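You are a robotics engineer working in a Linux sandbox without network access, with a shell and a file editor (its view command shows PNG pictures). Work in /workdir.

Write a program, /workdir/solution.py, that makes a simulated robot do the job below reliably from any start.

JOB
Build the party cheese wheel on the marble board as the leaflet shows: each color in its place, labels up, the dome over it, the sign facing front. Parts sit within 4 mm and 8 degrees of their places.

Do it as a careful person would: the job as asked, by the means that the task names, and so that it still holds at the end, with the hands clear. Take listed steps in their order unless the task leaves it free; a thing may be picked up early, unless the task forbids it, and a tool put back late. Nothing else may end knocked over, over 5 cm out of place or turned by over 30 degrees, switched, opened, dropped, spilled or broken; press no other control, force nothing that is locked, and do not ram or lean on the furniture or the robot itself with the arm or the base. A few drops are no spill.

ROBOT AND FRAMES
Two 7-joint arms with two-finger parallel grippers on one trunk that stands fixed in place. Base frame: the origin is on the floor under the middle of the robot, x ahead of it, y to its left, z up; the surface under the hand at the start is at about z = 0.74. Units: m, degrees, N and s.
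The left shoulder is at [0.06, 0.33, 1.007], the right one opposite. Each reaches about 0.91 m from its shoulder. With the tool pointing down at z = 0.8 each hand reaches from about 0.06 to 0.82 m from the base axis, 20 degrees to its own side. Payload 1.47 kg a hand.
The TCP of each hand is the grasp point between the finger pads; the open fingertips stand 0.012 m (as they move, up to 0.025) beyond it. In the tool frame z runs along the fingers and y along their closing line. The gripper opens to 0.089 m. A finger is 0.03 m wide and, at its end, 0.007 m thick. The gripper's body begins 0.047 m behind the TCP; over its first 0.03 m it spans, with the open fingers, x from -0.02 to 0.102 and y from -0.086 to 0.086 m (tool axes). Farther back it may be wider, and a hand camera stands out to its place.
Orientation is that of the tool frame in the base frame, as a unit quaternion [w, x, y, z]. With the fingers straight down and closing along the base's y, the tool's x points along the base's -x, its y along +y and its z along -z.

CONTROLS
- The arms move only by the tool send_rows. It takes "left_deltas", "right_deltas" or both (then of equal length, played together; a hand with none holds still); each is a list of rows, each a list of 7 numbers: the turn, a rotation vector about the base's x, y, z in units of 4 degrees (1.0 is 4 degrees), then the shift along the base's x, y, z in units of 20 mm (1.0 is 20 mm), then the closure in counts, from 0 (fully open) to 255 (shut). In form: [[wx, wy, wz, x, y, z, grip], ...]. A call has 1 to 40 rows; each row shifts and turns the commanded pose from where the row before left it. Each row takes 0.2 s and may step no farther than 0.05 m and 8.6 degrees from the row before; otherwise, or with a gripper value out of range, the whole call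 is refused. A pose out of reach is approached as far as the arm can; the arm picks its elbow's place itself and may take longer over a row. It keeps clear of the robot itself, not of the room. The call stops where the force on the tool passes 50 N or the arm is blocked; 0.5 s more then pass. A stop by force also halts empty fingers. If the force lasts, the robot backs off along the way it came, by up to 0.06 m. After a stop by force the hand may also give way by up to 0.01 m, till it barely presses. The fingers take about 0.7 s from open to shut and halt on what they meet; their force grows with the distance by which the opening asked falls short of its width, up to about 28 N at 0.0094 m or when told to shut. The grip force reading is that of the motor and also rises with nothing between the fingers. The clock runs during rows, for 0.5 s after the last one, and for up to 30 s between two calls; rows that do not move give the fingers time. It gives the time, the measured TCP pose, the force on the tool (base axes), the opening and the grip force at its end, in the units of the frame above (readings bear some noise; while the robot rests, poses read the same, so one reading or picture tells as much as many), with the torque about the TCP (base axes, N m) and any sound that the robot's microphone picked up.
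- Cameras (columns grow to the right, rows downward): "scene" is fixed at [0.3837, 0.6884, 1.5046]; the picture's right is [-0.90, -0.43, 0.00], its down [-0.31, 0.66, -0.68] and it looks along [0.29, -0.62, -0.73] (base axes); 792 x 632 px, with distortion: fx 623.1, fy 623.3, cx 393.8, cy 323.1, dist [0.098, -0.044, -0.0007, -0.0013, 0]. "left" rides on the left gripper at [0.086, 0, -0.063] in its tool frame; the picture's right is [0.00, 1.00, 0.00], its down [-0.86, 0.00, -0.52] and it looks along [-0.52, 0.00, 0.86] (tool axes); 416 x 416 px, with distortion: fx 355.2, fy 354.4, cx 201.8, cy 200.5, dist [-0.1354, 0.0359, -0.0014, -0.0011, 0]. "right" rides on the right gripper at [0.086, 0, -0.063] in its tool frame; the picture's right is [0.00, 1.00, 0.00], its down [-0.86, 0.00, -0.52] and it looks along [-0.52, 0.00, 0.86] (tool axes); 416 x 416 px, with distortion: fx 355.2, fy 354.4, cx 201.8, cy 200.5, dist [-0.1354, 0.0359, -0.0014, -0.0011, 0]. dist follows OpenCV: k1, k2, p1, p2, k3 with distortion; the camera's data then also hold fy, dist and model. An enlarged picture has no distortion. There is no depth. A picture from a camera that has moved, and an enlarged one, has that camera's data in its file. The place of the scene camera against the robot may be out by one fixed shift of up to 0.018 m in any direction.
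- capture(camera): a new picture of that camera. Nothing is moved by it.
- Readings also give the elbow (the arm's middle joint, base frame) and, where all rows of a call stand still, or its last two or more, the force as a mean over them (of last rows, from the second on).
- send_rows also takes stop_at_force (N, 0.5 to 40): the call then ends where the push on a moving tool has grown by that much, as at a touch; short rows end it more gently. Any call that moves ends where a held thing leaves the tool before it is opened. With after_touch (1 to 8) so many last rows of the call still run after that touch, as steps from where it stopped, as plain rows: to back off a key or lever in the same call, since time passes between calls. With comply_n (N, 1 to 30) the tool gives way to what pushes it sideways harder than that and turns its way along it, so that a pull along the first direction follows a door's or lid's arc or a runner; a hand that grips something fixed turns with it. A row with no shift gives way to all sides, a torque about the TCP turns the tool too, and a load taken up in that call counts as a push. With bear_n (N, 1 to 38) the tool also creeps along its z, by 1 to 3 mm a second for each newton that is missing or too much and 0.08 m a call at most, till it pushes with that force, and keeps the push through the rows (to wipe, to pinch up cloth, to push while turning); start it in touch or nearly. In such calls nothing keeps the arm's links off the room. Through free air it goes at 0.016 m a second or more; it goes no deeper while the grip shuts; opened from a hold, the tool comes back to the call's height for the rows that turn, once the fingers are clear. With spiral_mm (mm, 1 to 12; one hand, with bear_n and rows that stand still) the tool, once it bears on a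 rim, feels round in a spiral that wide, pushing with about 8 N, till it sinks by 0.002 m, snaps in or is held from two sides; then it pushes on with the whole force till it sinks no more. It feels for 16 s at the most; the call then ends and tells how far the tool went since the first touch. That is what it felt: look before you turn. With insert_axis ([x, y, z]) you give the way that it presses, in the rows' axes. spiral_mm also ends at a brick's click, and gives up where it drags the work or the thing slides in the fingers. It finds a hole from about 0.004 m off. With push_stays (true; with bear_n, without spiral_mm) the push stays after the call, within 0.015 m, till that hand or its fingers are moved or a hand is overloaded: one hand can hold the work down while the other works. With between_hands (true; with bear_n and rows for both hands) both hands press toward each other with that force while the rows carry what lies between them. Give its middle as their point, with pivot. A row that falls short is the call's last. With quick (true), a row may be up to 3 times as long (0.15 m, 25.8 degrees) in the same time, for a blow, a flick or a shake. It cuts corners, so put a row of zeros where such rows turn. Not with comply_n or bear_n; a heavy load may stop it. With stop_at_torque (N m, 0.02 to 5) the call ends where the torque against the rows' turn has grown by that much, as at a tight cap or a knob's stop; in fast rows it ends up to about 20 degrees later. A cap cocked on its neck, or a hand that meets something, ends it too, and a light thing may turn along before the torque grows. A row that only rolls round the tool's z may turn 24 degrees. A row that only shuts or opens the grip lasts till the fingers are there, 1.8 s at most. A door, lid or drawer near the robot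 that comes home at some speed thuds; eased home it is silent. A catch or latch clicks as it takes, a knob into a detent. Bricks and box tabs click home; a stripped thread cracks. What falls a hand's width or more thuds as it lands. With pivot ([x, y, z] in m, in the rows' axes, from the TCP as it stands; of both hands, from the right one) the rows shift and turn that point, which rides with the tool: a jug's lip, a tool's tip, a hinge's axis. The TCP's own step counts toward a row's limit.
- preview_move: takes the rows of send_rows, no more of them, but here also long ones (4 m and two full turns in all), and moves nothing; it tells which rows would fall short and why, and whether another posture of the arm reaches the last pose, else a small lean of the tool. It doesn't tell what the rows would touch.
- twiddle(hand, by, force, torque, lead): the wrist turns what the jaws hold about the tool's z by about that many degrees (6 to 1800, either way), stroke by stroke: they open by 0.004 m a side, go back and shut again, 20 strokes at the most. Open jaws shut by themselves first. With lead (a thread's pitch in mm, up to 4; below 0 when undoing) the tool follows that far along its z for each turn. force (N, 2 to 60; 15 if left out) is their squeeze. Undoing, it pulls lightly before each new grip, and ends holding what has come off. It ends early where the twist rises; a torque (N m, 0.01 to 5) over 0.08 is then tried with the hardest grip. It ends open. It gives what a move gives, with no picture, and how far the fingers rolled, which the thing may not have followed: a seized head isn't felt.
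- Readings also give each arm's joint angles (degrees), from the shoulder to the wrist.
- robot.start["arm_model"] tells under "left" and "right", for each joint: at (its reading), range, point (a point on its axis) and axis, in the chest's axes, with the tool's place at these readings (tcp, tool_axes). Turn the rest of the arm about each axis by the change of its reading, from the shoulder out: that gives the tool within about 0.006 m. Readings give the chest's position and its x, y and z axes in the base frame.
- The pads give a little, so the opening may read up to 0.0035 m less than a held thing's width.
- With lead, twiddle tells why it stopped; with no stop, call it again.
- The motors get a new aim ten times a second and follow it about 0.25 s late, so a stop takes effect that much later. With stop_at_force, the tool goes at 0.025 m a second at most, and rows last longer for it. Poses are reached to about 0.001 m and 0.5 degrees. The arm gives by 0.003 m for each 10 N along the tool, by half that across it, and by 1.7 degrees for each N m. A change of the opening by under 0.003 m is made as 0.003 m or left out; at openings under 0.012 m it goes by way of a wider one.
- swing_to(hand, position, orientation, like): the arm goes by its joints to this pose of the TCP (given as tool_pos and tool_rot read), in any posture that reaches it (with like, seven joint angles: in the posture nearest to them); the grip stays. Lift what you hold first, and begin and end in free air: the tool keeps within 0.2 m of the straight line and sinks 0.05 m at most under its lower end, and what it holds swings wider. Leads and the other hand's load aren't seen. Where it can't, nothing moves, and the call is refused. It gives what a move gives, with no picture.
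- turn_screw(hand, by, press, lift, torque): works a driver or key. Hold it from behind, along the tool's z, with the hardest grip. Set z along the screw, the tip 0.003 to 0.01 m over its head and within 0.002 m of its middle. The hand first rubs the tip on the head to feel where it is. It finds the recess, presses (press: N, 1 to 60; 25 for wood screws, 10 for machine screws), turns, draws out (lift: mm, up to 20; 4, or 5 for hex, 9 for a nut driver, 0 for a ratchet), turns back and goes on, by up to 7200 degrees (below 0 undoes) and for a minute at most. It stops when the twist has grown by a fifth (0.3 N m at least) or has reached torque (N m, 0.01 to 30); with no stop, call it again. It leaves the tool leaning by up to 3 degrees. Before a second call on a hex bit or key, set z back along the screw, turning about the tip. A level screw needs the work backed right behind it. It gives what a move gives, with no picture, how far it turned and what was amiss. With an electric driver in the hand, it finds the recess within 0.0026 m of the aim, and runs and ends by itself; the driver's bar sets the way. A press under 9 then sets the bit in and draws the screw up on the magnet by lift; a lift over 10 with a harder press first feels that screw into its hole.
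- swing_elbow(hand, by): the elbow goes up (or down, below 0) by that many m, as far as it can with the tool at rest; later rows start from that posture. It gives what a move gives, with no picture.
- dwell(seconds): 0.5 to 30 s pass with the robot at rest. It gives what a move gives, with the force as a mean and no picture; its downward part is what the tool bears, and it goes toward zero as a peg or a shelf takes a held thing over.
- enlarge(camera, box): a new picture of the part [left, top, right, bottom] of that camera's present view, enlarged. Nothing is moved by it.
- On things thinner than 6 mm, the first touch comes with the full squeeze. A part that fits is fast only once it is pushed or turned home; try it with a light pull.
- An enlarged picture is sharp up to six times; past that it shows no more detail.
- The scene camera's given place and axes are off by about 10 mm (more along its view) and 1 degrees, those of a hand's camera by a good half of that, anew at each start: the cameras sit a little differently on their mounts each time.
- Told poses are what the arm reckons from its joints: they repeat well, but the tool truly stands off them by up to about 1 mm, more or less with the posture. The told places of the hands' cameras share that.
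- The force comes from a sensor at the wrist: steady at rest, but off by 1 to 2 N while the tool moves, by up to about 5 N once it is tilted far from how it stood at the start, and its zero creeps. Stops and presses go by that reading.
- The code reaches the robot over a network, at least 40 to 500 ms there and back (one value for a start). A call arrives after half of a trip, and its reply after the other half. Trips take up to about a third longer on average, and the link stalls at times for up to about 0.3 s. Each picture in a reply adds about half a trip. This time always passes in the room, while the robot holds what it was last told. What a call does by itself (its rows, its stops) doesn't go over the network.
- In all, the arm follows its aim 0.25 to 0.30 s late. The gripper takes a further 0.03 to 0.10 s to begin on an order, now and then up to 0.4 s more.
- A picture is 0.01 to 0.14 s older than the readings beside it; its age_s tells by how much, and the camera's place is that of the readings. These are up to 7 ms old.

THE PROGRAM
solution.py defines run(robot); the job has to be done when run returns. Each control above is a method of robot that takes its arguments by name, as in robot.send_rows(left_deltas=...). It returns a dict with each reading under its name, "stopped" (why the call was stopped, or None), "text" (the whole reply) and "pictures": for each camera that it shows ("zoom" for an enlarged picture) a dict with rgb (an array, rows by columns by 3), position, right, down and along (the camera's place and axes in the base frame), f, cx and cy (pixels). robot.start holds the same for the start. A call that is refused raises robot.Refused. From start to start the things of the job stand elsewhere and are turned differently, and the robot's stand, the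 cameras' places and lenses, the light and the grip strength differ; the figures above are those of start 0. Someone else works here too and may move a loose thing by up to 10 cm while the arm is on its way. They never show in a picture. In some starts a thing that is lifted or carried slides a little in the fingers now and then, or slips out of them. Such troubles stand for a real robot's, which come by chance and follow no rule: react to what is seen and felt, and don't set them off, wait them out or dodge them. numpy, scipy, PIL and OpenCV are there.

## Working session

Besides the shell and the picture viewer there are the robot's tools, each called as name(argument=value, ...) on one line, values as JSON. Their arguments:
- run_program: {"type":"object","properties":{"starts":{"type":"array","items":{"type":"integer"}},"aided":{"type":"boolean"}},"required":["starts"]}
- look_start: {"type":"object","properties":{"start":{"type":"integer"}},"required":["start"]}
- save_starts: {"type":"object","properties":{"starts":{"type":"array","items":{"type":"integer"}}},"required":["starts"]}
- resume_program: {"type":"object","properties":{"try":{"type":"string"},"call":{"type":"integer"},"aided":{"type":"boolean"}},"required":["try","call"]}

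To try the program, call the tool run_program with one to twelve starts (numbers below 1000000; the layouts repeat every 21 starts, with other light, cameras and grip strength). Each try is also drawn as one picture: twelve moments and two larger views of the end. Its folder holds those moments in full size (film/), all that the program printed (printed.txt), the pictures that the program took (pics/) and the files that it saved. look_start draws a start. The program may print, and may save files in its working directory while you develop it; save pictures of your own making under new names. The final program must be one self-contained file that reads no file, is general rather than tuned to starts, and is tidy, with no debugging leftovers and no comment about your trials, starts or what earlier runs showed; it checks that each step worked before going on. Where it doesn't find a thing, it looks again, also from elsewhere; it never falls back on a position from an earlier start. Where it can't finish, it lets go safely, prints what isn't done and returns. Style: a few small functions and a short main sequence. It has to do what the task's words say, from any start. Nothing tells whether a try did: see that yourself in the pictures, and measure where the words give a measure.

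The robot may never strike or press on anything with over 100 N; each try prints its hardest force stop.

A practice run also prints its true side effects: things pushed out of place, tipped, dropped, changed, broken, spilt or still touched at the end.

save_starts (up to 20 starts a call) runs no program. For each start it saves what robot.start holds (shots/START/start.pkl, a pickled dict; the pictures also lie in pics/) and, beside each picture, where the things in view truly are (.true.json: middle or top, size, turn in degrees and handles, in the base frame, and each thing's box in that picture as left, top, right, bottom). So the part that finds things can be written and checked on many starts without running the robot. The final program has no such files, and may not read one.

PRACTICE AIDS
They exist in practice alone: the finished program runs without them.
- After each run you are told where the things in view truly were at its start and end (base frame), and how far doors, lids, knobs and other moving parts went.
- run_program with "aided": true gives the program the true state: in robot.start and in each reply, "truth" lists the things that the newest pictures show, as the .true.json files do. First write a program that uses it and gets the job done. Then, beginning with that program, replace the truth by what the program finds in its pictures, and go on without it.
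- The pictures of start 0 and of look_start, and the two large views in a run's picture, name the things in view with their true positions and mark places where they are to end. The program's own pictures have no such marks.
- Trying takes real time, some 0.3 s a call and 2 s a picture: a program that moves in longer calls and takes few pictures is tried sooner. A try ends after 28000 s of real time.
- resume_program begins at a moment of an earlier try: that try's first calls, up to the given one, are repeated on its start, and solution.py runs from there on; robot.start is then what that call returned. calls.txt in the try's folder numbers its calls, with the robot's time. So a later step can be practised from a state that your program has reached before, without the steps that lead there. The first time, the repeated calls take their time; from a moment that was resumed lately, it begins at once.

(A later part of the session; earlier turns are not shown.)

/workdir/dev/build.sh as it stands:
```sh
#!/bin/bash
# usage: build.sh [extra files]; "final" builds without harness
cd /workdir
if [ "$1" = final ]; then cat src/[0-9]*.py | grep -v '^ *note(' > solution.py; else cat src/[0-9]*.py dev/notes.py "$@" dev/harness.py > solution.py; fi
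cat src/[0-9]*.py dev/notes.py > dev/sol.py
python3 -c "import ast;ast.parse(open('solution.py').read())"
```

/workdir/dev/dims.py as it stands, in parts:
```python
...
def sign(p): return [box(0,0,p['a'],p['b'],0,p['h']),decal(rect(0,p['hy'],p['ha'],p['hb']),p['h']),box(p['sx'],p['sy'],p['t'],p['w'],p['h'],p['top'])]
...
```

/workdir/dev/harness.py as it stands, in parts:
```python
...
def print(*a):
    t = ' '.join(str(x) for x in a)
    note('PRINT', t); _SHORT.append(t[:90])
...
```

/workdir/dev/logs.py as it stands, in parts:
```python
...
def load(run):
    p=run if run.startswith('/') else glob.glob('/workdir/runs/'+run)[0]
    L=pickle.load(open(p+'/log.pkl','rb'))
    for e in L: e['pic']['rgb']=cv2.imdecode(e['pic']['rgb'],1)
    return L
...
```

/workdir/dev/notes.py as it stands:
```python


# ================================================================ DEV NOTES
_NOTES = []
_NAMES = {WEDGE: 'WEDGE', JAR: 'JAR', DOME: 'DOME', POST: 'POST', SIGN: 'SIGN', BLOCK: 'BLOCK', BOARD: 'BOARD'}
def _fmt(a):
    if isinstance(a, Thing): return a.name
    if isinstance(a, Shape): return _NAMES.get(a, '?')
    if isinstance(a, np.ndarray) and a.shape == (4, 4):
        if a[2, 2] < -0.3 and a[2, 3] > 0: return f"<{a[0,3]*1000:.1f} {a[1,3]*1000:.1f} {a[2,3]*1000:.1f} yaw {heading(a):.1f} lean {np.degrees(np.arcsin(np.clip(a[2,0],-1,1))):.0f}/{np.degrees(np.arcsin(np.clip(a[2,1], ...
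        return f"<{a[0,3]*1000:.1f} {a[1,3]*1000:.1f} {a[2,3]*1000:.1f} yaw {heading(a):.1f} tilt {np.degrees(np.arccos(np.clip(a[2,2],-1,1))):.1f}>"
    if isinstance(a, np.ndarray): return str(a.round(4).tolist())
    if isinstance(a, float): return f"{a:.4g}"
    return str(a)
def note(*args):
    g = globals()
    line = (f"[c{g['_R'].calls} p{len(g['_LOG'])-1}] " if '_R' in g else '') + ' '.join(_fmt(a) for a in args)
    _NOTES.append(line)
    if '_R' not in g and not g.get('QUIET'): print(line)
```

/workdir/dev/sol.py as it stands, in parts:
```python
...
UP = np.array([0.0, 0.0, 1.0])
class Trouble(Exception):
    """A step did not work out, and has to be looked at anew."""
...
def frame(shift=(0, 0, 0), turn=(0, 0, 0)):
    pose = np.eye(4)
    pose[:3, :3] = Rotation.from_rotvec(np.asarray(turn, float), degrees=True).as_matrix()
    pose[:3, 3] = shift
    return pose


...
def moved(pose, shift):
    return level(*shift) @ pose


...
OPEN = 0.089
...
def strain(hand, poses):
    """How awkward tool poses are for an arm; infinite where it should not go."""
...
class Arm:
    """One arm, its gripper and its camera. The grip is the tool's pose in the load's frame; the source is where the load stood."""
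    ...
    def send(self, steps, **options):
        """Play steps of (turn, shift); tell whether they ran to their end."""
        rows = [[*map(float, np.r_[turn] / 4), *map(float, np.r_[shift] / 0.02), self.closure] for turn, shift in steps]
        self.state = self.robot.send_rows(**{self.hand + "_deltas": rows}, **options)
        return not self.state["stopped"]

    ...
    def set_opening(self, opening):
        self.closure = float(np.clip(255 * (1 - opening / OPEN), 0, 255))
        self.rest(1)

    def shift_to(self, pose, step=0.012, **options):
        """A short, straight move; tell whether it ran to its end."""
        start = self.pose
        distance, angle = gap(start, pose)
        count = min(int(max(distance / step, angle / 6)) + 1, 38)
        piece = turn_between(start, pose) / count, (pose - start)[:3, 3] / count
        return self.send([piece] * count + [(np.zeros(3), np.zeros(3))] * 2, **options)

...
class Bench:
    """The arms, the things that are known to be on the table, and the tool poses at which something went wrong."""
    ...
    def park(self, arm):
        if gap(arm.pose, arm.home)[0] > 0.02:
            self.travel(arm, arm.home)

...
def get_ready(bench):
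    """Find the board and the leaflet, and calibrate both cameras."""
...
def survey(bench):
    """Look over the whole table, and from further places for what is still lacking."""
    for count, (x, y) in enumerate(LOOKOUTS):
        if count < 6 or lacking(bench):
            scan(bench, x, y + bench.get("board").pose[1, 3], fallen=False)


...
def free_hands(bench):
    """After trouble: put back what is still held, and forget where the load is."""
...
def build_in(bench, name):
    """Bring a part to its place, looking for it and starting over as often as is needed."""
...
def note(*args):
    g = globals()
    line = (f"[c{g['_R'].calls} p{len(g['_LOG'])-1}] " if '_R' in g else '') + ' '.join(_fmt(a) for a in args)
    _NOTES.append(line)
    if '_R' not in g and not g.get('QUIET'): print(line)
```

View /workdir/start0/pics/000_scene.png

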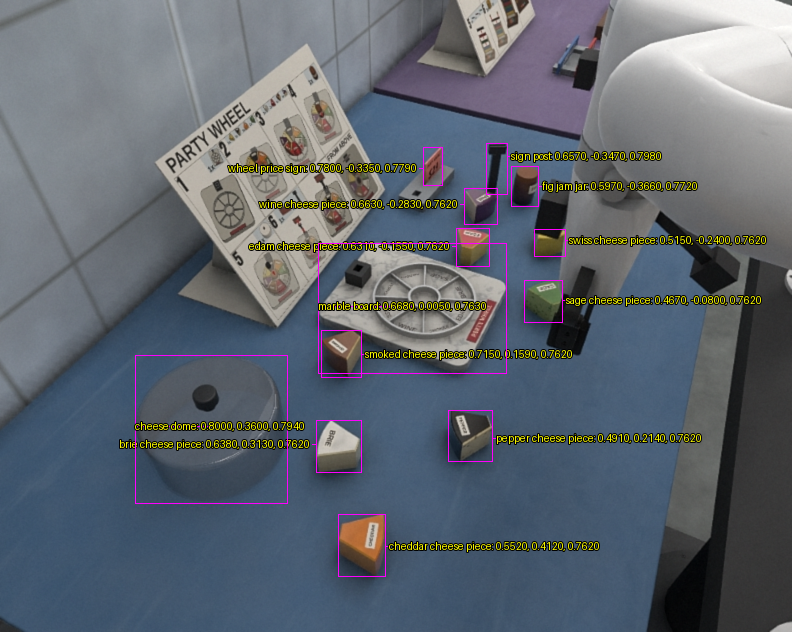

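```bash
cd /workdir/dev && cat > inject.py <<'E'


# ================================================================ DEV FAULT INJECTION
import sys as _s2
_DROPS = {}
_rise = Arm.rise
def _bad_rise(self, height):
    if _s2._getframe(1).f_code.co_name == 'pick' and self.load.name in _DROPS:
        lift, turn, side = _DROPS.pop(self.load.name)
        note('INJECT', self.load.name, lift, turn, side)
        self.shift_to(moved(self.pose, lift * UP))
        if turn:
            p = self.pose; s = -np.sign(p[2, 0] + 1e-6) * turn
            self.shift_to(p @ frame(turn=(0, s, 0)) if strain(self.hand, p @ frame(turn=(0, s, 0))) < np.inf else p @ frame(turn=(0, -s, 0)))
        a = _RNG.uniform(0, 6.3); d = side * np.array([np.cos(a), np.sin(a), 0])
        self.closure = float(np.clip(255 * (1 - (self.width + 0.012) / OPEN), 0, 255))
        self.send([(np.zeros(3), d / 2)] * 2 + [(np.zeros(3), np.zeros(3))] * 3)
        self.shift_to(moved(self.pose, 0.05 * UP))
        self.set_opening(0)
        raise Trouble('INJECTED drop')
    _rise(self, height)
Arm.rise = _bad_rise
def run(robot):
    global _RNG
    _RNG = np.random.default_rng(int(abs(robot.start['left_tool_pos'][0]) * 1e4) + SEED)
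    u = _RNG.uniform
    _DROPS.update(PLAN(u))
    bench = Bench(robot)
    get_ready(bench); survey(bench)
    for name in TESTED:
        try:
            build_in(bench, name); print('OK', name)
        except GiveUp as e:
            print('GIVEUP', e)
    free_hands(bench)
    for arm in bench.arms: bench.park(arm)
E
cat > inj1.py <<'E'
SEED = 0
TESTED = ['swiss', 'jar', 'dome', 'post', 'sign']
PLAN = lambda u: dict(swiss=(0.05, 55, 0.01), jar=(0.035, 40, 0.01), dome=(0.03, 0, 0.01), post=(0.03, 0, u(0, 0.02)), sign=(u(0.015, 0.03), 0, u(0, 0.01)))
E
./build.sh dev/inject.py dev/inj1.py
```

```text
(no output)
```

run_program(starts=[0,2,4,6], aided=true)

```text
start 0: the program ran to its end; ended at 1319 s after 1103 calls; force stops 0; side effects: none; picture: runs/018_start0/film.png
truly, at the start (base frame, m): edam cheese piece middle [0.631, -0.155, 0.762], turned 6.0 degrees; brie cheese piece middle [0.638, 0.313, 0.762], turned 101.0 degrees; sage cheese piece middle [0.467, -0.08, 0.762], turned 45.0 degrees; cheddar cheese piece middle [0.552, 0.412, 0.762], turned -73.0 degrees; pepper cheese piece middle [0.491, 0.214, 0.762], turned 127.0 degrees; swiss cheese piece middle [0.515, -0.24, 0.762], turned -141.0 degrees; wine cheese piece middle [0.663, -0.283, 0.762], turned -113.0 degrees; smoked cheese piece middle [0.715, 0.159, 0.762], turned 162.0 degrees; fig jam jar middle [0.597, -0.366, 0.772], turned -75.0 degrees; cheese dome middle [0.8, 0.36, 0.794], turned -89.0 degrees; sign post middle [0.657, -0.347, 0.798], turned -152.0 degrees; wheel price sign middle [0.78, -0.335, 0.779], turned -94.0 degrees; marble board middle [0.668, 0.005, 0.763], turned -90.0 degrees
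truly, at the end (base frame, m): edam cheese piece middle [0.631, -0.155, 0.762], turned 6.0 degrees; brie cheese piece middle [0.638, 0.313, 0.762], turned 101.0 degrees; cheddar cheese piece middle [0.552, 0.412, 0.762], turned -73.0 degrees; pepper cheese piece middle [0.491, 0.214, 0.762], turned 127.0 degrees; swiss cheese piece middle [0.689, 0.043, 0.782], turned 134.0 degrees; smoked cheese piece middle [0.715, 0.159, 0.762], turned 162.0 degrees; fig jam jar middle [0.651, 0.006, 0.792], turned -92.0 degrees; cheese dome middle [0.65, 0.004, 0.814], turned -75.0 degrees; sign post middle [0.772, 0.005, 0.822], turned -90.0 degrees; wheel price sign middle [0.774, 0.005, 0.897], turned -90.0 degrees
jar: INJECTED drop | OK jar | dome: INJECTED drop | OK dome | post: INJECTED drop | OK post | sign: INJECTED drop | OK sign

start 2: the program ran to its end; ended at 803 s after 475 calls; force stops 0; side effects: none; picture: runs/018_start2/film.png
truly, at the start (base frame, m): edam cheese piece middle [0.533, -0.288, 0.762], turned 150.0 degrees; brie cheese piece middle [0.495, 0.113, 0.762], turned -30.0 degrees; sage cheese piece middle [0.675, -0.22, 0.762], turned 63.0 degrees; cheddar cheese piece middle [0.401, -0.118, 0.762], turned -163.0 degrees; pepper cheese piece middle [0.374, 0.092, 0.762], turned 100.0 degrees; swiss cheese piece middle [0.413, -0.336, 0.762], turned 16.0 degrees; wine cheese piece middle [0.375, -0.21, 0.762], turned -89.0 degrees; smoked cheese piece middle [0.748, 0.129, 0.762], turned -122.0 degrees; fig jam jar middle [0.783, -0.203, 0.772], turned 110.0 degrees; cheese dome middle [0.745, 0.367, 0.794], turned -89.0 degrees; sign post middle [0.595, -0.364, 0.798], turned -74.0 degrees; wheel price sign middle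 [0.694, -0.429, 0.779], turned -76.0 degrees; marble board middle [0.618, -0.045, 0.763], turned -90.0 degrees
truly, at the end (base frame, m): edam cheese piece middle [0.477, -0.355, 0.762], turned 149.0 degrees; brie cheese piece middle [0.495, 0.113, 0.762], turned -30.0 degrees; sage cheese piece middle [0.675, -0.22, 0.762], turned 63.0 degrees; cheddar cheese piece middle [0.401, -0.118, 0.762], turned -163.0 degrees; pepper cheese piece middle [0.374, 0.092, 0.762], turned 100.0 degrees; swiss cheese piece middle [0.638, -0.007, 0.782], turned 135.0 degrees; wine cheese piece middle [0.375, -0.21, 0.762], turned -89.0 degrees; smoked cheese piece middle [0.748, 0.129, 0.762], turned -122.0 degrees; fig jam jar middle [0.601, -0.044, 0.792], turned -89.0 degrees; cheese dome middle [0.602, -0.045, 0.814], turned -89.0 degrees; sign post middle [0.722, -0.045, 0.822], turned -90.0 degrees; wheel price sign middle [0.72, -0.044, 0.897], turned -90.0 degrees; sign block middle [0.688, -0.407, 0.751], turned -77.0 degrees
jar: INJECTED drop | OK jar | dome: INJECTED drop | OK dome | post: INJECTED drop | OK post | sign: INJECTED drop | OK sign

start 4: the program ran to its end; ended at 990 s after 601 calls; force stops 0; side effects: none; picture: runs/018_start4/film.png
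truly, at the start (base frame, m): edam cheese piece middle [0.448, -0.101, 0.762], turned -135.0 degrees; brie cheese piece middle [0.533, 0.31, 0.762], turned 116.0 degrees; sage cheese piece middle [0.602, -0.412, 0.762], turned -175.0 degrees; cheddar cheese piece middle [0.434, 0.048, 0.762], turned -114.0 degrees; pepper cheese piece middle [0.552, 0.182, 0.762], turned -34.0 degrees; swiss cheese piece middle [0.639, -0.249, 0.762], turned 74.0 degrees; wine cheese piece middle [0.456, -0.274, 0.762], turned -143.0 degrees; smoked cheese piece middle [0.732, 0.178, 0.762], turned -165.0 degrees; fig jam jar middle [0.634, -0.149, 0.772], turned 28.0 degrees; cheese dome middle [0.731, 0.384, 0.794], turned -61.0 degrees; sign post middle [0.822, -0.406, 0.798], turned 62.0 degrees; wheel price sign middle [0.782, -0.286, 0.779], turned -97.0 degrees; marble board middle [0.668, 0.005, 0.763], turned -90.0 degrees
truly, at the end (base frame, m): edam cheese piece middle [0.448, -0.101, 0.762], turned -135.0 degrees; brie cheese piece middle [0.533, 0.31, 0.762], turned 116.0 degrees; cheddar cheese piece middle [0.434, 0.048, 0.762], turned -114.0 degrees; pepper cheese piece middle [0.552, 0.182, 0.762], turned -34.0 degrees; swiss cheese piece middle [0.657, -0.227, 0.766], turned 49.0 degrees; wine cheese piece middle [0.456, -0.274, 0.762], turned -143.0 degrees; smoked cheese piece middle [0.732, 0.178, 0.762], turned -165.0 degrees; fig jam jar middle [0.65, 0.005, 0.792], turned -92.0 degrees; cheese dome middle [0.651, 0.005, 0.814], turned -59.0 degrees; sign post middle [0.772, 0.005, 0.822], turned 90.0 degrees; wheel price sign middle [0.771, 0.006, 0.897], turned -90.0 degrees
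jar: INJECTED drop | OK jar | dome: INJECTED drop | OK dome | post: INJECTED drop | OK post | sign: INJECTED drop | OK sign

start 6: the program ran to its end; ended at 664 s after 454 calls; force stops 0; side effects: none; picture: runs/018_start6/film.png
truly, at the start (base frame, m): edam cheese piece middle [0.431, -0.213, 0.762], turned 5.0 degrees; brie cheese piece middle [0.597, 0.08, 0.762], turned -45.0 degrees; sage cheese piece middle [0.621, -0.277, 0.762], turned 115.0 degrees; cheddar cheese piece middle [0.611, 0.236, 0.762], turned -76.0 degrees; pepper cheese piece middle [0.438, 0.065, 0.762], turned 162.0 degrees; swiss cheese piece middle [0.496, -0.487, 0.762], turned 112.0 degrees; wine cheese piece middle [0.348, -0.321, 0.762], turned 155.0 degrees; smoked cheese piece middle [0.513, 0.308, 0.762], turned 30.0 degrees; fig jam jar middle [0.764, -0.496, 0.772], turned 40.0 degrees; cheese dome middle [0.778, 0.201, 0.794], turned -22.0 degrees; sign post middle [0.727, -0.249, 0.798], turned -84.0 degrees; wheel price sign middle [0.674, -0.485, 0.779], turned -73.0 degrees; marble board middle [0.618, -0.095, 0.763], turned -90.0 degrees
truly, at the end (base frame, m): edam cheese piece middle [0.431, -0.213, 0.762], turned 5.0 degrees; brie cheese piece middle [0.597, 0.08, 0.762], turned -45.0 degrees; sage cheese piece middle [0.621, -0.277, 0.762], turned 115.0 degrees; cheddar cheese piece middle [0.611, 0.236, 0.762], turned -76.0 degrees; pepper cheese piece middle [0.438, 0.065, 0.762], turned 162.0 degrees; wine cheese piece middle [0.348, -0.321, 0.762], turned 155.0 degrees; smoked cheese piece middle [0.513, 0.308, 0.762], turned 30.0 degrees; cheese dome middle [0.6, -0.095, 0.814], turned -19.0 degrees; sign post middle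 [0.722, -0.095, 0.822], turned -90.0 degrees; wheel price sign middle [0.721, -0.095, 0.897], turned -90.0 degrees; sign block middle [0.666, -0.463, 0.751], turned -73.0 degrees
jar: the hand was stopped as it rose | OK jar | dome: INJECTED drop | OK dome | post: INJECTED drop | OK post | sign: INJECTED drop | OK sign
```

```bash
cd /workdir/runs && for s in 0 2 4 6; do echo == $s; grep -E "PRINT|truth|SOUND|STOPPED|INJECT|plan|REFUSED|label|lid|ink|calls" 018_start$s/notes.txt | cut -c1-190 | awk '/INJECT/{f=1} f' ; done | head -230
```

```text
== 0
[c100 p34] INJECT swiss 0.05 55 0.01
[c105 p34] PRINT swiss: INJECTED drop
[c113 p36] label -0.06573 105 [225.296, 301.9663]
[c126 p40] label 0.1721 105 [213.9668, 256.3506]
[c126 p40] label -0.4092 105 [235.7053, 249.927]
[c126 p40] label 0.5547 105 [167.7328, 279.0924]
[c126 p40] label -0.2173 105 [260.2707, 279.6325]
[c126 p40] plan swiss right 1 8.46 16 0.044 <488.3 -249.3 780.2 yaw -148.8 lean -27/0> <460.9 -249.0 768.6 yaw -120.0 tilt 90.0>
[c131 p41] label -0.04927 105 [233.1563, 341.9974]
[c155 p44]    truth swiss ch [0.48, -0.261, 0.769] -174 -> [0.481, -0.259, 0.759] -119 tilt 90
[c176 p49] label -0.4133 105 [186.5988, 218.6258]
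[c176 p49] label 0.1647 105 [231.6359, 290.833]
[c176 p49] label -0.4552 105 [188.6221, 218.2228]
[c176 p49] label 0.4316 105 [196.6395, 320.8134]
[c176 p49] plan swiss right 1 7.537 28 0.052 <490.6 -257.5 775.4 yaw 150.4 lean -28/18> <480.0 -260.0 740.0 yaw 150.0 tilt 0.0>
[c181 p50] label 0.8271 105 [120.3959, 335.6169]
[c186 p51]    truth swiss ch [0.481, -0.259, 0.759] -119 -> [0.481, -0.258, 0.759] -122 tilt 90
[c201 p54] plan swiss right 1 5.987 14 0.053 <473.9 -263.6 785.8 yaw -53.4 lean 30/0> <688.1 42.7 760.0 yaw 44.7 tilt 0.0>
[c212 p55] label 0.9566 105 [210.1262, 546.2373]
[c222 p57] REFUSED swing_to it found no way there; nothing moved
[c224 p57] REFUSED swing_to it found no way there; nothing moved
[c226 p57] REFUSED swing_to it found no way there; nothing moved
[c228 p57] REFUSED swing_to it found no way there; nothing moved
[c241 p58] REFUSED swing_to it found no way there; nothing moved
[c243 p58] REFUSED swing_to it found no way there; nothing moved
[c245 p58] REFUSED swing_to it found no way there; nothing moved
[c247 p58] REFUSED swing_to it found no way there; nothing moved
[c249 p58] REFUSED swing_to it found no way there; nothing moved
[c251 p58] REFUSED swing_to it found no way there; nothing moved
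[c264 p59] REFUSED swing_to it found no way there; nothing moved
[c266 p59] REFUSED swing_to it found no way there; nothing moved
[c268 p59] REFUSED swing_to it found no way there; nothing moved
[c270 p59] REFUSED swing_to it found no way there; nothing moved
[c272 p59] REFUSED swing_to it found no way there; nothing moved
[c274 p59] REFUSED swing_to it found no way there; nothing moved
[c276 p59] REFUSED swing_to it found no way there; nothing moved
[c278 p59] REFUSED swing_to it found no way there; nothing moved
[c291 p60] REFUSED swing_to it found no way there; nothing moved
[c293 p60] REFUSED swing_to it found no way there; nothing moved
[c295 p60] REFUSED swing_to it found no way there; nothing moved
[c297 p60] REFUSED swing_to it found no way there; nothing moved
[c299 p60] REFUSED swing_to it found no way there; nothing moved
[c301 p60] REFUSED swing_to it found no way there; nothing moved
[c303 p60] REFUSED swing_to it found no way there; nothing moved
[c305 p60] REFUSED swing_to it found no way there; nothing moved
[c307 p60] REFUSED swing_to it found no way there; nothing moved
[c309 p60] REFUSED swing_to it found no way there; nothing moved
[c322 p61] REFUSED swing_to it found no way there; nothing moved
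[c324 p61] REFUSED swing_to it found no way there; nothing moved
[c326 p61] REFUSED swing_to it found no way there; nothing moved
[c328 p61] REFUSED swing_to it found no way there; nothing moved
[c330 p61] REFUSED swing_to it found no way there; nothing moved
[c332 p61] REFUSED swing_to it found no way there; nothing moved
[c334 p61] REFUSED swing_to it found no way there; nothing moved
[c336 p61] REFUSED swing_to it found no way there; nothing moved
[c338 p61] REFUSED swing_to it found no way there; nothing moved
[c340 p61] REFUSED swing_to it found no way there; nothing moved
[c342 p61] REFUSED swing_to it found no way there; nothing moved
[c344 p61] REFUSED swing_to it found no way there; nothing moved
[c346 p61] REFUSED swing_to it found no way there; nothing moved
[c359 p62] REFUSED swing_to it found no way there; nothing moved
[c361 p62] REFUSED swing_to it found no way there; nothing moved
[c363 p62] REFUSED swing_to it found no way there; nothing moved
[c365 p62] REFUSED swing_to it found no way there; nothing moved
[c367 p62] REFUSED swing_to it found no way there; nothing moved
[c369 p62] REFUSED swing_to it found no way there; nothing moved
[c371 p62] REFUSED swing_to it found no way there; nothing moved
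[c373 p62] REFUSED swing_to it found no way there; nothing moved
[c375 p62] REFUSED swing_to it found no way there; nothing moved
[c377 p62] REFUSED swing_to it found no way there; nothing moved
[c379 p62] REFUSED swing_to it found no way there; nothing moved
[c381 p62] REFUSED swing_to it found no way there; nothing moved
[c383 p62] REFUSED swing_to it found no way there; nothing moved
[c385 p62] REFUSED swing_to it found no way there; nothing moved
[c387 p62] REFUSED swing_to it found no way there; nothing moved
[c399 p63] PRINT swiss: it does not go in
[c401 p63] REFUSED swing_to it found no way there; nothing moved
[c417 p65] label 0.9996 105 [355.3339, 611.3982]
[c417 p65] plan swiss right 1 6.109 10 0.053 <470.5 -260.9 787.5 yaw -53.8 lean 15/0> <688.0 43.4 760.0 yaw 45.0 tilt 0.0>
[c422 p66] label 0.8946 105 [260.9959, 527.8867]
[c432 p68] REFUSED swing_to it found no way there; nothing moved
[c434 p68] REFUSED swing_to it found no way there; nothing moved
[c436 p68] REFUSED swing_to it found no way there; nothing moved
[c438 p68] REFUSED swing_to it found no way there; nothing moved
[c440 p68] REFUSED swing_to it found no way there; nothing moved
[c442 p68] REFUSED swing_to it found no way there; nothing moved
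[c444 p68] REFUSED swing_to it found no way there; nothing moved
[c446 p68] REFUSED swing_to it found no way there; nothing moved
[c448 p68] REFUSED swing_to it found no way there; nothing moved
[c461 p69] REFUSED swing_to it found no way there; nothing moved
[c463 p69] REFUSED swing_to it found no way there; nothing moved
[c465 p69] REFUSED swing_to it found no way there; nothing moved
[c467 p69] REFUSED swing_to it found no way there; nothing moved
[c469 p69] REFUSED swing_to it found no way there; nothing moved
[c471 p69] REFUSED swing_to it found no way there; nothing moved
[c473 p69] REFUSED swing_to it found no way there; nothing moved
[c475 p69] REFUSED swing_to it found no way there; nothing moved
[c488 p70] REFUSED swing_to it found no way there; nothing moved
[c490 p70] REFUSED swing_to it found no way there; nothing moved
[c492 p70] REFUSED swing_to it found no way there; nothing moved
[c494 p70] REFUSED swing_to it found no way there; nothing moved
[c496 p70] REFUSED swing_to it found no way there; nothing moved
[c498 p70] REFUSED swing_to it found no way there; nothing moved
[c500 p70] REFUSED swing_to it found no way there; nothing moved
[c513 p71] REFUSED swing_to it found no way there; nothing moved
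[c515 p71] REFUSED swing_to it found no way there; nothing moved
[c517 p71] REFUSED swing_to it found no way there; nothing moved
[c519 p71] REFUSED swing_to it found no way there; nothing moved
[c521 p71] REFUSED swing_to it found no way there; nothing moved
[c523 p71] REFUSED swing_to it found no way there; nothing moved
[c525 p71] REFUSED swing_to it found no way there; nothing moved
[c538 p72] REFUSED swing_to it found no way there; nothing moved
[c540 p72] REFUSED swing_to it found no way there; nothing moved
[c542 p72] REFUSED swing_to it found no way there; nothing moved
[c544 p72] REFUSED swing_to it found no way there; nothing moved
[c546 p72] REFUSED swing_to it found no way there; nothing moved
[c548 p72] REFUSED swing_to it found no way there; nothing moved
[c550 p72] REFUSED swing_to it found no way there; nothing moved
[c563 p73] REFUSED swing_to it found no way there; nothing moved
[c565 p73] REFUSED swing_to it found no way there; nothing moved
[c567 p73] REFUSED swing_to it found no way there; nothing moved
[c569 p73] REFUSED swing_to it found no way there; nothing moved
[c571 p73] REFUSED swing_to it found no way there; nothing moved
[c573 p73] REFUSED swing_to it found no way there; nothing moved
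[c575 p73] REFUSED swing_to it found no way there; nothing moved
[c587 p74] PRINT swiss: it does not go in
[c589 p74] REFUSED swing_to it found no way there; nothing moved
[c601 p76] label 0.9997 105 [334.0019, 604.1214]
[c601 p76] plan swiss right 1 6.544 22 0.052 <475.6 -266.6 786.0 yaw -121.6 lean 30/0> <688.3 42.4 760.0 yaw 44.7 tilt 0.0>
[c605 p77] label 0.9699 105 [237.0108, 555.374]
[c616 p79] REFUSED swing_to it found no way there; nothing moved
[c618 p79] REFUSED swing_to it found no way there; nothing moved
[c620 p79] REFUSED swing_to it found no way there; nothing moved
[c622 p79] REFUSED swing_to it found no way there; nothing moved
[c624 p79] REFUSED swing_to it found no way there; nothing moved
[c626 p79] REFUSED swing_to it found no way there; nothing moved
[c628 p79] REFUSED swing_to it found no way there; nothing moved
[c630 p79] REFUSED swing_to it found no way there; nothing moved
[c632 p79] REFUSED swing_to it found no way there; nothing moved
[c634 p79] REFUSED swing_to it found no way there; nothing moved
[c636 p79] REFUSED swing_to it found no way there; nothing moved
[c638 p79] REFUSED swing_to it found no way there; nothing moved
[c640 p79] REFUSED swing_to it found no way there; nothing moved
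[c642 p79] REFUSED swing_to it found no way there; nothing moved
[c644 p79] REFUSED swing_to it found no way there; nothing moved
[c657 p80] REFUSED swing_to it found no way there; nothing moved
[c659 p80] REFUSED swing_to it found no way there; nothing moved
[c661 p80] REFUSED swing_to it found no way there; nothing moved
[c663 p80] REFUSED swing_to it found no way there; nothing moved
[c665 p80] REFUSED swing_to it found no way there; nothing moved
[c667 p80] REFUSED swing_to it found no way there; nothing moved
[c680 p81] REFUSED swing_to it found no way there; nothing moved
[c682 p81] REFUSED swing_to it found no way there; nothing moved
[c684 p81] REFUSED swing_to it found no way there; nothing moved
[c686 p81] REFUSED swing_to it found no way there; nothing moved
[c688 p81] REFUSED swing_to it found no way there; nothing moved
[c690 p81] REFUSED swing_to it found no way there; nothing moved
[c692 p81] REFUSED swing_to it found no way there; nothing moved
[c694 p81] REFUSED swing_to it found no way there; nothing moved
[c696 p81] REFUSED swing_to it found no way there; nothing moved
[c709 p82] REFUSED swing_to it found no way there; nothing moved
[c711 p82] REFUSED swing_to it found no way there; nothing moved
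[c713 p82] REFUSED swing_to it found no way there; nothing moved
[c715 p82] REFUSED swing_to it found no way there; nothing moved
[c717 p82] REFUSED swing_to it found no way there; nothing moved
[c719 p82] REFUSED swing_to it found no way there; nothing moved
[c721 p82] REFUSED swing_to it found no way there; nothing moved
[c723 p82] REFUSED swing_to it found no way there; nothing moved
[c736 p83] REFUSED swing_to it found no way there; nothing moved
[c738 p83] REFUSED swing_to it found no way there; nothing moved
[c740 p83] REFUSED swing_to it found no way there; nothing moved
[c742 p83] REFUSED swing_to it found no way there; nothing moved
[c744 p83] REFUSED swing_to it found no way there; nothing moved
[c746 p83] REFUSED swing_to it found no way there; nothing moved
[c748 p83] REFUSED swing_to it found no way there; nothing moved
[c750 p83] REFUSED swing_to it found no way there; nothing moved
[c752 p83] REFUSED swing_to it found no way there; nothing moved
[c765 p84] REFUSED swing_to it found no way there; nothing moved
[c767 p84] REFUSED swing_to it found no way there; nothing moved
[c769 p84] REFUSED swing_to it found no way there; nothing moved
[c771 p84] REFUSED swing_to it found no way there; nothing moved
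[c773 p84] REFUSED swing_to it found no way there; nothing moved
[c775 p84] REFUSED swing_to it found no way there; nothing moved
[c777 p84] REFUSED swing_to it found no way there; nothing moved
[c779 p84] REFUSED swing_to it found no way there; nothing moved
[c781 p84] REFUSED swing_to it found no way there; nothing moved
[c793 p85] PRINT swiss: it does not go in
[c807 p87] label 0.9997 105 [385.7015, 663.0512]
[c807 p87] plan swiss left 1 7.384 22 0.053 <468.6 -248.4 787.4 yaw 171.0 lean 15/0> <688.1 42.8 760.0 yaw 44.8 tilt 0.0>
[c817 p88] label 0.9477 105 [216.05, 490.9315]
[c841 p92] PRINT OK swiss
[c858 p96] jar label 4 <596.5 -366.2 740.3 yaw -164.0 tilt 0.0>
[c858 p96] plan jar right 1 4 60 0.044 <593.3 -369.4 802.6 yaw -134.0 lean 15/0> <649.3 5.2 760.0 yaw 179.7 tilt 0.0>
[c869 p98] INJECT jar 0.035 40 0.01
[c874 p98] PRINT jar: INJECTED drop
[c896 p104] jar label 4 <569.0 -402.6 740.6 yaw -168.0 tilt 0.0>
[c896 p104] plan jar right 1 4 26 0.044 <565.6 -405.7 789.8 yaw -138.0 lean 15/0> <649.3 5.2 760.0 yaw 179.7 tilt 0.0>
[c922 p109] PRINT OK jar
[c922 p109] plan dome left 1 4.482 2 0.03 <791.8 363.6 852.7 yaw 149.7 lean 30/-0> <650.1 5.2 760.0 yaw 14.9 tilt 0.0>
[c937 p111] INJECT dome 0.03 0 0.01
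[c941 p111] PRINT dome: INJECTED drop
[c949 p114] plan dome left 1 4.481 2 0.03 <782.8 353.3 852.9 yaw 149.3 lean 30/-0> <650.1 5.2 760.0 yaw 14.9 tilt 0.0>
[c979 p119] PRINT OK dome
[c979 p119] plan post right 1 5.221 2 0.032 <653.0 -337.5 860.3 yaw 109.6 lean 30/0> <771.6 3.8 764.0 yaw -0.4 tilt 0.0>
[c992 p121] INJECT post 0.03 0 0.00258
[c996 p121] PRINT post: INJECTED drop
[c1007 p125] plan post right 1 5.201 2 0.032 <652.6 -339.0 860.3 yaw 118.1 lean 30/0> <771.6 3.8 764.0 yaw -0.4 tilt 0.0>
[c1035 p130] PRINT OK post
[c1035 p130] plan sign right 1 5.237 10 0.07 <775.0 -334.3 792.9 yaw 176.0 lean 29/-0> <771.6 4.9 868.0 yaw 0.4 tilt 0.0>
[c1040 p131] ink 0.2745 [0.0, 0.0, 0.0, 0.0, 0.0, 0.0, 0.0, 0.0, 0.0, 0.0, 0.0, 0.0, 0.0]
[c1045 p132] INJECT sign 0.0189 0 0.004963
[c1049 p132] PRINT sign: INJECTED drop
[c1058 p134] ink -0.5052 [0.5, 0.4, 0.3, 0.375, 0.35, 0.325, 0.4, 0.475, 0.3, 0.05, 0.0, 0.0, 0.0]
[c1058 p134] plan sign right 1 5.406 10 0.07 <772.4 -334.1 792.3 yaw 175.9 lean 33/-0> <771.6 4.9 868.0 yaw 0.4 tilt 0.0>
[c1063 p135] ink 0.2797 [0.0, 0.0, 0.0, 0.0, 0.0, 0.0, 0.0, 0.0, 0.0, 0.0, 0.0, 0.0, 0.0]
[c1084 p138]    truth wheel pr [0.772, 0.006, 0.897] -89 -> [0.774, 0.005, 0.897] -90 tilt 3
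[c1100 p142] ink -0.5279 [0.4, 0.45, 0.25, 0.35, 0.4, 0.325, 0.375, 0.475, 0.375, 0.05, 0.025, 0.0, 0.0]
[c1100 p142] ink -0.4114 [0.45, 0.45, 0.275, 0.375, 0.4, 0.4, 0.425, 0.475, 0.375, 0.05, 0.025, 0.0, 0.0]
[c1100 p142] PRINT OK sign
[c1103 p142] calls 1103 pictures 143 cpu 69
== 2
[c98 p32] INJECT swiss 0.05 55 0.01
[c103 p32] PRINT swiss: INJECTED drop
[c110 p34] label 0.05993 105 [216.756, 298.6542]
[c123 p38] label -0.5336 105 [266.2603, 301.4977]
[c123 p38] label -0.2891 105 [259.8981, 289.2021]
[c123 p38] label -0.07155 105 [351.2615, 439.612]
[c123 p38] label 0.5189 105 [132.2528, 286.9918]
[c123 p38] plan swiss right 2 15.14 184 0.044 <402.1 -306.3 776.8 yaw -74.2 lean 7/-0> <411.6 -299.7 758.7 yaw 112.5 tilt 90.0>
```

```bash
cd /workdir/dev && cat t_st.py; python3 t_st.py '018_start0' 196 240 | cut -c1-260; grep -v REFUSED ../runs/018_start0/notes.txt | awk '/c201 /{f=1} f' | head -30 | cut -c1-200; python3 - <<'E'
import pickle
s=pickle.load(open('/workdir/shots/0/start.pkl','rb'))
print(s['arm_model']['right']['range'])
E
```

```text
import pickle,sys,glob,numpy as np
from scipy.spatial.transform import Rotation as R
S=pickle.load(open(glob.glob('/workdir/runs/'+sys.argv[1])[0]+'/states.pkl','rb')); a,b=int(sys.argv[2]),int(sys.argv[3])
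prev=None
for c,name,k,r in S:
    if a<=c<=b:
        h=k.get('hand') or ('left' if 'left_deltas' in k else 'right')
        p=np.array(r[h+'_tool_pos'])*1000; d=(p-np.array(prev[h+'_tool_pos'])*1000)
        q=lambda s:R.from_quat(np.roll(s[h+'_tool_rot'],-1)); dr=(q(r)*q(prev).inv()).as_rotvec(degrees=True)
        if name=='send_rows': rows=np.array(k[h+'_deltas']); ask=f"n{len(rows)} ask {(rows[:,3:6].sum(0)*20).round(1)} {(rows[:,:3].sum(0)*4).round(1)}"
        else: ask=f"{name} err {(p-np.array(k['position'])*1000).round(1)}" if 'position' in k else name
        print(c,h[0],ask,'got',d.round(1),dr.round(1),'w',r[h+'_width'],'F',r[h+'_contact_force'],'t',r['time_s'],(r['stopped'] or '')[:30])
    prev=r
196 r n6 ask [  0.    0.  -15.7] [0. 0. 0.] got [ -0.4   0.  -15.4] [0. 0. 0.] w 0.054 F [0.0, -0.1, -1.0] t 292.1 
197 r n3 ask [ 0.1  0.  -0.2] [ 0.1 -0.1 -0.1] got [0.  0.  0.1] [0. 0. 0.] w 0.054 F [0.1, 0.0, -1.1] t 293.5 
198 r n4 ask [ 0.   0.  -8.4] [0. 0. 0.] got [ 0.6  0.5 -4.8] [-0.  -0.4 -0.2] w 0.0528 F [0.4, 0.0, -1.1] t 294.9 stopped in row 4 (right hand):
199 r n1 ask [0. 0. 0.] [0. 0. 0.] got [0.1 0.1 0.1] [0. 0. 0.] w 0.066 F [0.4, -0.1, -0.3] t 296.0 
200 r n7 ask [-2.1  1.  55. ] [0. 0. 0.] got [-2.2  0.9 54.9] [0. 0. 0.] w 0.066 F [0.3, -0.1, -0.5] t 298.2 
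202 r n1 ask [0. 0. 0.] [0. 0. 0.] got [-0.1 -0.1  0.1] [0. 0. 0.] w 0.066 F [0.4, -0.1, -0.6] t 299.6 
203 r swing_to err [-0.6  0.4  0. ] got [-3.3 -4.4  3.1] [ 6.1  0.8 54.1] w 0.066 F [0.7, -0.2, -0.7] t 301.4 
204 r swing_to err [-0.3 -0.2 -0.5] got [-1.8 -4.2  1.7] [ 2.6  3.2 40.7] w 0.066 F [0.6, -0.3, -0.1] t 303.4 
205 r swing_to err [ 0.4 -0.8  0.6] got [-1.  -3.5  3.1] [ 0.   3.5 33.4] w 0.066 F [0.5, 0.2, 0.4] t 306.8 
206 r swing_to err [ 0.   0.1 -0.5] got [-1.  -0.3 -0.4] [-1.1  1.6 13.4] w 0.066 F [0.3, 0.3, 0.2] t 308.9 
207 r swing_to err [ 0.4  0.  -0.4] got [ 0.  -0.7  0.5] [0.2 0.5 7.3] w 0.066 F [0.4, -0.2, 0.4] t 311.4 
208 r swing_to err [ 0.1 -0.1 -0.4] got [-0.6 -0.7  0.4] [-1.   0.7  6.4] w 0.066 F [0.5, -0.3, 0.5] t 312.5 
209 r swing_to err [ 0.2 -0.3 -0.2] got [-4.  -7.4  4.8] [-9.   0.8 81. ] w 0.066 F [0.2, 0.1, 0.2] t 314.8 
210 r swing_to err [-0.4 -0.5 -0.5] got [-0.9 -0.8  0.1] [-0.8 -0.4  6.8] w 0.066 F [0.1, 0.2, 0.0] t 315.9 
211 r n2 ask [0. 0. 0.] [0. 0. 0.] got [0.  0.4 0.2] [-0.1  0.1 -0.1] w 0.066 F [0.2, 0.4, 0.1] t 317.0 
213 r n3 ask [ 0.4 -0.7  0.2] [ 0.2 -0.   0.2] got [ 0.5 -0.9 -0.1] [ 0.1  0.  -0. ] w 0.066 F [0.0, 0.3, 0.1] t 318.7 
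214 r n13 ask [ -0.2   0.2 -54.7] [ 0.  -0.1  0.2] got [ -0.2   0.6 -54.3] [ 0.2 -0.5  0.5] w 0.066 F [0.1, 0.1, 0.3] t 322.1 
216 r n3 ask [ 0.1 -0.1  0. ] [-0.1  0.4 -0.4] got [ 0.1  0.  -0.1] [-0.1  0.5 -0.4] w 0.066 F [0.3, 0.3, 0.1] t 323.8 
217 r n1 ask [0. 0. 0.] [0. 0. 0.] got [0.  0.1 0.1] [0. 0. 0.] w 0.0528 F [0.2, 0.4, 0.1] t 325.5 
218 r n5 ask [ 0.  0. 30.] [0. 0. 0.] got [ 0.1 -0.9 29.8] [0. 0. 0.] w 0.0528 F [0.1, 0.4, -1.0] t 327.2 
220 r swing_to err [-0.1  0.7  0.6] got [32.4 49.1 30.6] [  0.2  -0.1 -15.8] w 0.0528 F [0.0, 0.2, -0.6] t 329.2 
221 r swing_to err [-0.1 -0.1 -0.6] got [ 81.1 120.3  -1.2] [ -0.2   0.5 -40.5] w 0.0528 F [0.3, 0.1, -1.1] t 331.1 
223 r n8 ask [65.  97.   0.6] [ -0.2  -0.3 -32. ] got [6.2 8.6 0.2] [ 0.2 -0.4 -3.1] w 0.0528 F [0.1, 0.0, -0.8] t 332.3 
225 r n9 ask [ 83.2 124.7   0.4] [ -0.3   0.2 -40.9] got [0.2 2.  0.5] [ 0.  -0.1 -1. ] w 0.0528 F [-0.1, 0.0, -0.7] t 333.4 
227 r n10 ask [ 9.110e+01  1.348e+02 -1.000e-01] [ -0.3   0.4 -44. ] got [ 1.7  2.8 -0.2] [ 0.5 -0.2 -1. ] w 0.0528 F [0.1, 0.4, -0.5] t 334.6 
229 r n10 ask [ 89.4 132.  -14.6] [ -0.7   0.7 -42.9] got [ 1.2  0.5 -0.2] [ 0.4  0.3 -0.7] w 0.0528 F [0.0, 0.4, -0.5] t 335.8 
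230 r n2 ask [0. 0. 0.] [0. 0. 0.] got [-0.1  0.2 -0.2] [0. 0. 0.] w 0.0528 F [0.3, 0.1, -0.5] t 336.9 
232 r n16 ask [ 88.7 131.7  -0. ] [ -1.4   1.  -42.2] got [ 1.4  2.3 -0.2] [ 0.2 -0.4 -1. ] w 0.0528 F [0.4, 0.0, -0.5] t 338.5 
233 r n10 ask [49.4 74.5  0.1] [0. 0. 0.] got [0.8 2.7 0.6] [ 0.6 -0.2 -0. ] w 0.0528 F [0.2, 0.3, -0.9] t 340.4 
234 r n10 ask [48.8 72.6 -0.3] [0. 0. 0.] got [ 1.4  0.3 -0.4] [0. 0. 0.] w 0.0528 F [0.1, 0.0, -0.7] t 342.1 
235 r n7 ask [  0.    0.  -22.4] [0. 0. 0.] got [  0.    0.4 -22.8] [0. 0. 0.] w 0.0528 F [0.3, 0.2, -0.4] t 344.3 
236 r n15 ask [ 85.1 126.    0.4] [ -1.9   1.8 -41.2] got [2.1 1.  0.8] [ 0.5  0.2 -0.8] w 0.0528 F [0.2, -0.2, -0.3] t 345.2 
237 r n10 ask [46.8 71.4 -0.2] [0. 0. 0.] got [ 1.1  2.6 -1. ] [ 0.2 -0.4 -0. ] w 0.0528 F [0.0, 0.0, -0.6] t 346.2 
238 r n9 ask [46.  69.7  0.4] [0. 0. 0.] got [1.2 2.6 0. ] [0. 0. 0.] w 0.0528 F [0.2, 0.0, -0.6] t 347.1 
239 r n6 ask [  0.    0.  -19.4] [0. 0. 0.] got [ 0.4 -0.2 -4.5] [0. 0. 0.] w 0.0528 F [0.0, -0.3, 0.8] t 348.5 stopped in row 3 (right hand):
240 r n4 ask [ 0.  0. 15.] [0. 0. 0.] got [-0.2 -0.3 15.1] [0. 0. 0.] w 0.0528 F [0.2, 0.2, -0.7] t 350.1 
[c201 p54] locate swiss 0.9308 <480.2 -258.7 740.0 yaw 149.1 tilt 0.0>
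[c201 p54] plan swiss right 1 5.987 14 0.053 <473.9 -263.6 785.8 yaw -53.4 lean 30/0> <688.1 42.7 760.0 yaw 44.7 tilt 0.0>
[c212 p55] locate swiss 0.9559 <480.2 -259.5 739.9 yaw 149.2 tilt 0.0>
[c212 p55] label 0.9566 105 [210.1262, 546.2373]
[c215 p56] locate swiss 0.9459 <480.3 -259.2 739.9 yaw 149.1 tilt 0.0>
[c217 p56] gripped swiss 0.0528 0.053
[c219 p57] in hand swiss 0.9031 0.9165 0.9031 [0.0, -0.0, 0.0] [0.0, 0.0, -0.0]
[c231 p58] in hand swiss 0.7893 0.8221 0.8221 [-0.5035, 0.1859, 0.6725] [-0.0704, 0.3358, -0.1011]
[c231 p58] base board 0.9419 <650.0 4.7 739.7 yaw -0.1 tilt 0.0>
[c239 p58] lowered swiss 10.91 0 [0.0, -0.3, 0.8]
[c254 p59] in hand swiss 0.8564 0.8564 0.8564 [0.0, -0.0, -0.0] [0.0, 0.0, 0.0]
[c254 p59] base board 0.9272 <650.0 4.7 739.5 yaw -0.1 tilt 0.0>
[c262 p59] lowered swiss 13.75 0 [-0.2, -0.3, 0.4]
[c281 p60] in hand swiss 0.875 0.875 0.875 [0.0, 0.0, 0.0] [0.0, -0.0, 0.0]
[c281 p60] base board 0.9401 <649.6 4.6 739.5 yaw -0.2 tilt 0.0>
[c289 p60] lowered swiss 10.91 0 [0.0, 0.1, 0.6]
[c312 p61] in hand swiss 0.8414 0.8658 0.8656 [-0.266, 0.0221, -0.2968] [-0.0874, -0.5658, 0.1327]
[c312 p61] base board 0.9538 <649.9 4.9 739.5 yaw -0.0 tilt 0.0>
[c320 p61] lowered swiss 11.87 0 [-0.1, -0.3, 0.8]
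[c349 p62] in hand swiss 0.8439 0.8471 0.8439 [-0.0, -0.0, 0.0] [-0.0, 0.0, -0.0]
[c349 p62] base board 0.9744 <649.8 5.1 739.6 yaw -0.2 tilt 0.0>
[c357 p62] lowered swiss 13.98 0 [0.1, -0.2, 0.1]
[c390 p63] in hand swiss 0.8231 0.8303 0.8231 [-0.0, 0.0, -0.0] [-0.0, -0.0, 0.0]
[c390 p63] base board 0.9612 <649.8 5.2 739.6 yaw -0.0 tilt 0.0>
[c398 p63] lowered swiss 15.99 0 [-0.4, -0.1, 0.5]
[c399 p63] PRINT swiss: it does not go in
[c417 p65] identified [0.4755, -0.2565, 0.77] 0.04939 0.9527 WEDGE <479.2 -259.2 740.0 yaw 148.7 tilt 0.0>
[c417 p65] label 0.9996 105 [355.3339, 611.3982]
[c417 p65] plan swiss right 1 6.109 10 0.053 <470.5 -260.9 787.5 yaw -53.8 lean 15/0> <688.0 43.4 760.0 yaw 45.0 tilt 0.0>
[c422 p66] locate swiss 0.9702 <480.0 -258.8 740.1 yaw 148.7 tilt 0.0>
[[-175.0, 175.0], [-116.0, 118.0], [-175.0, 175.0], [-3.0, 181.0], [-175.0, 175.0], [-95.0, 178.0], [-175.0, 175.0]]
```

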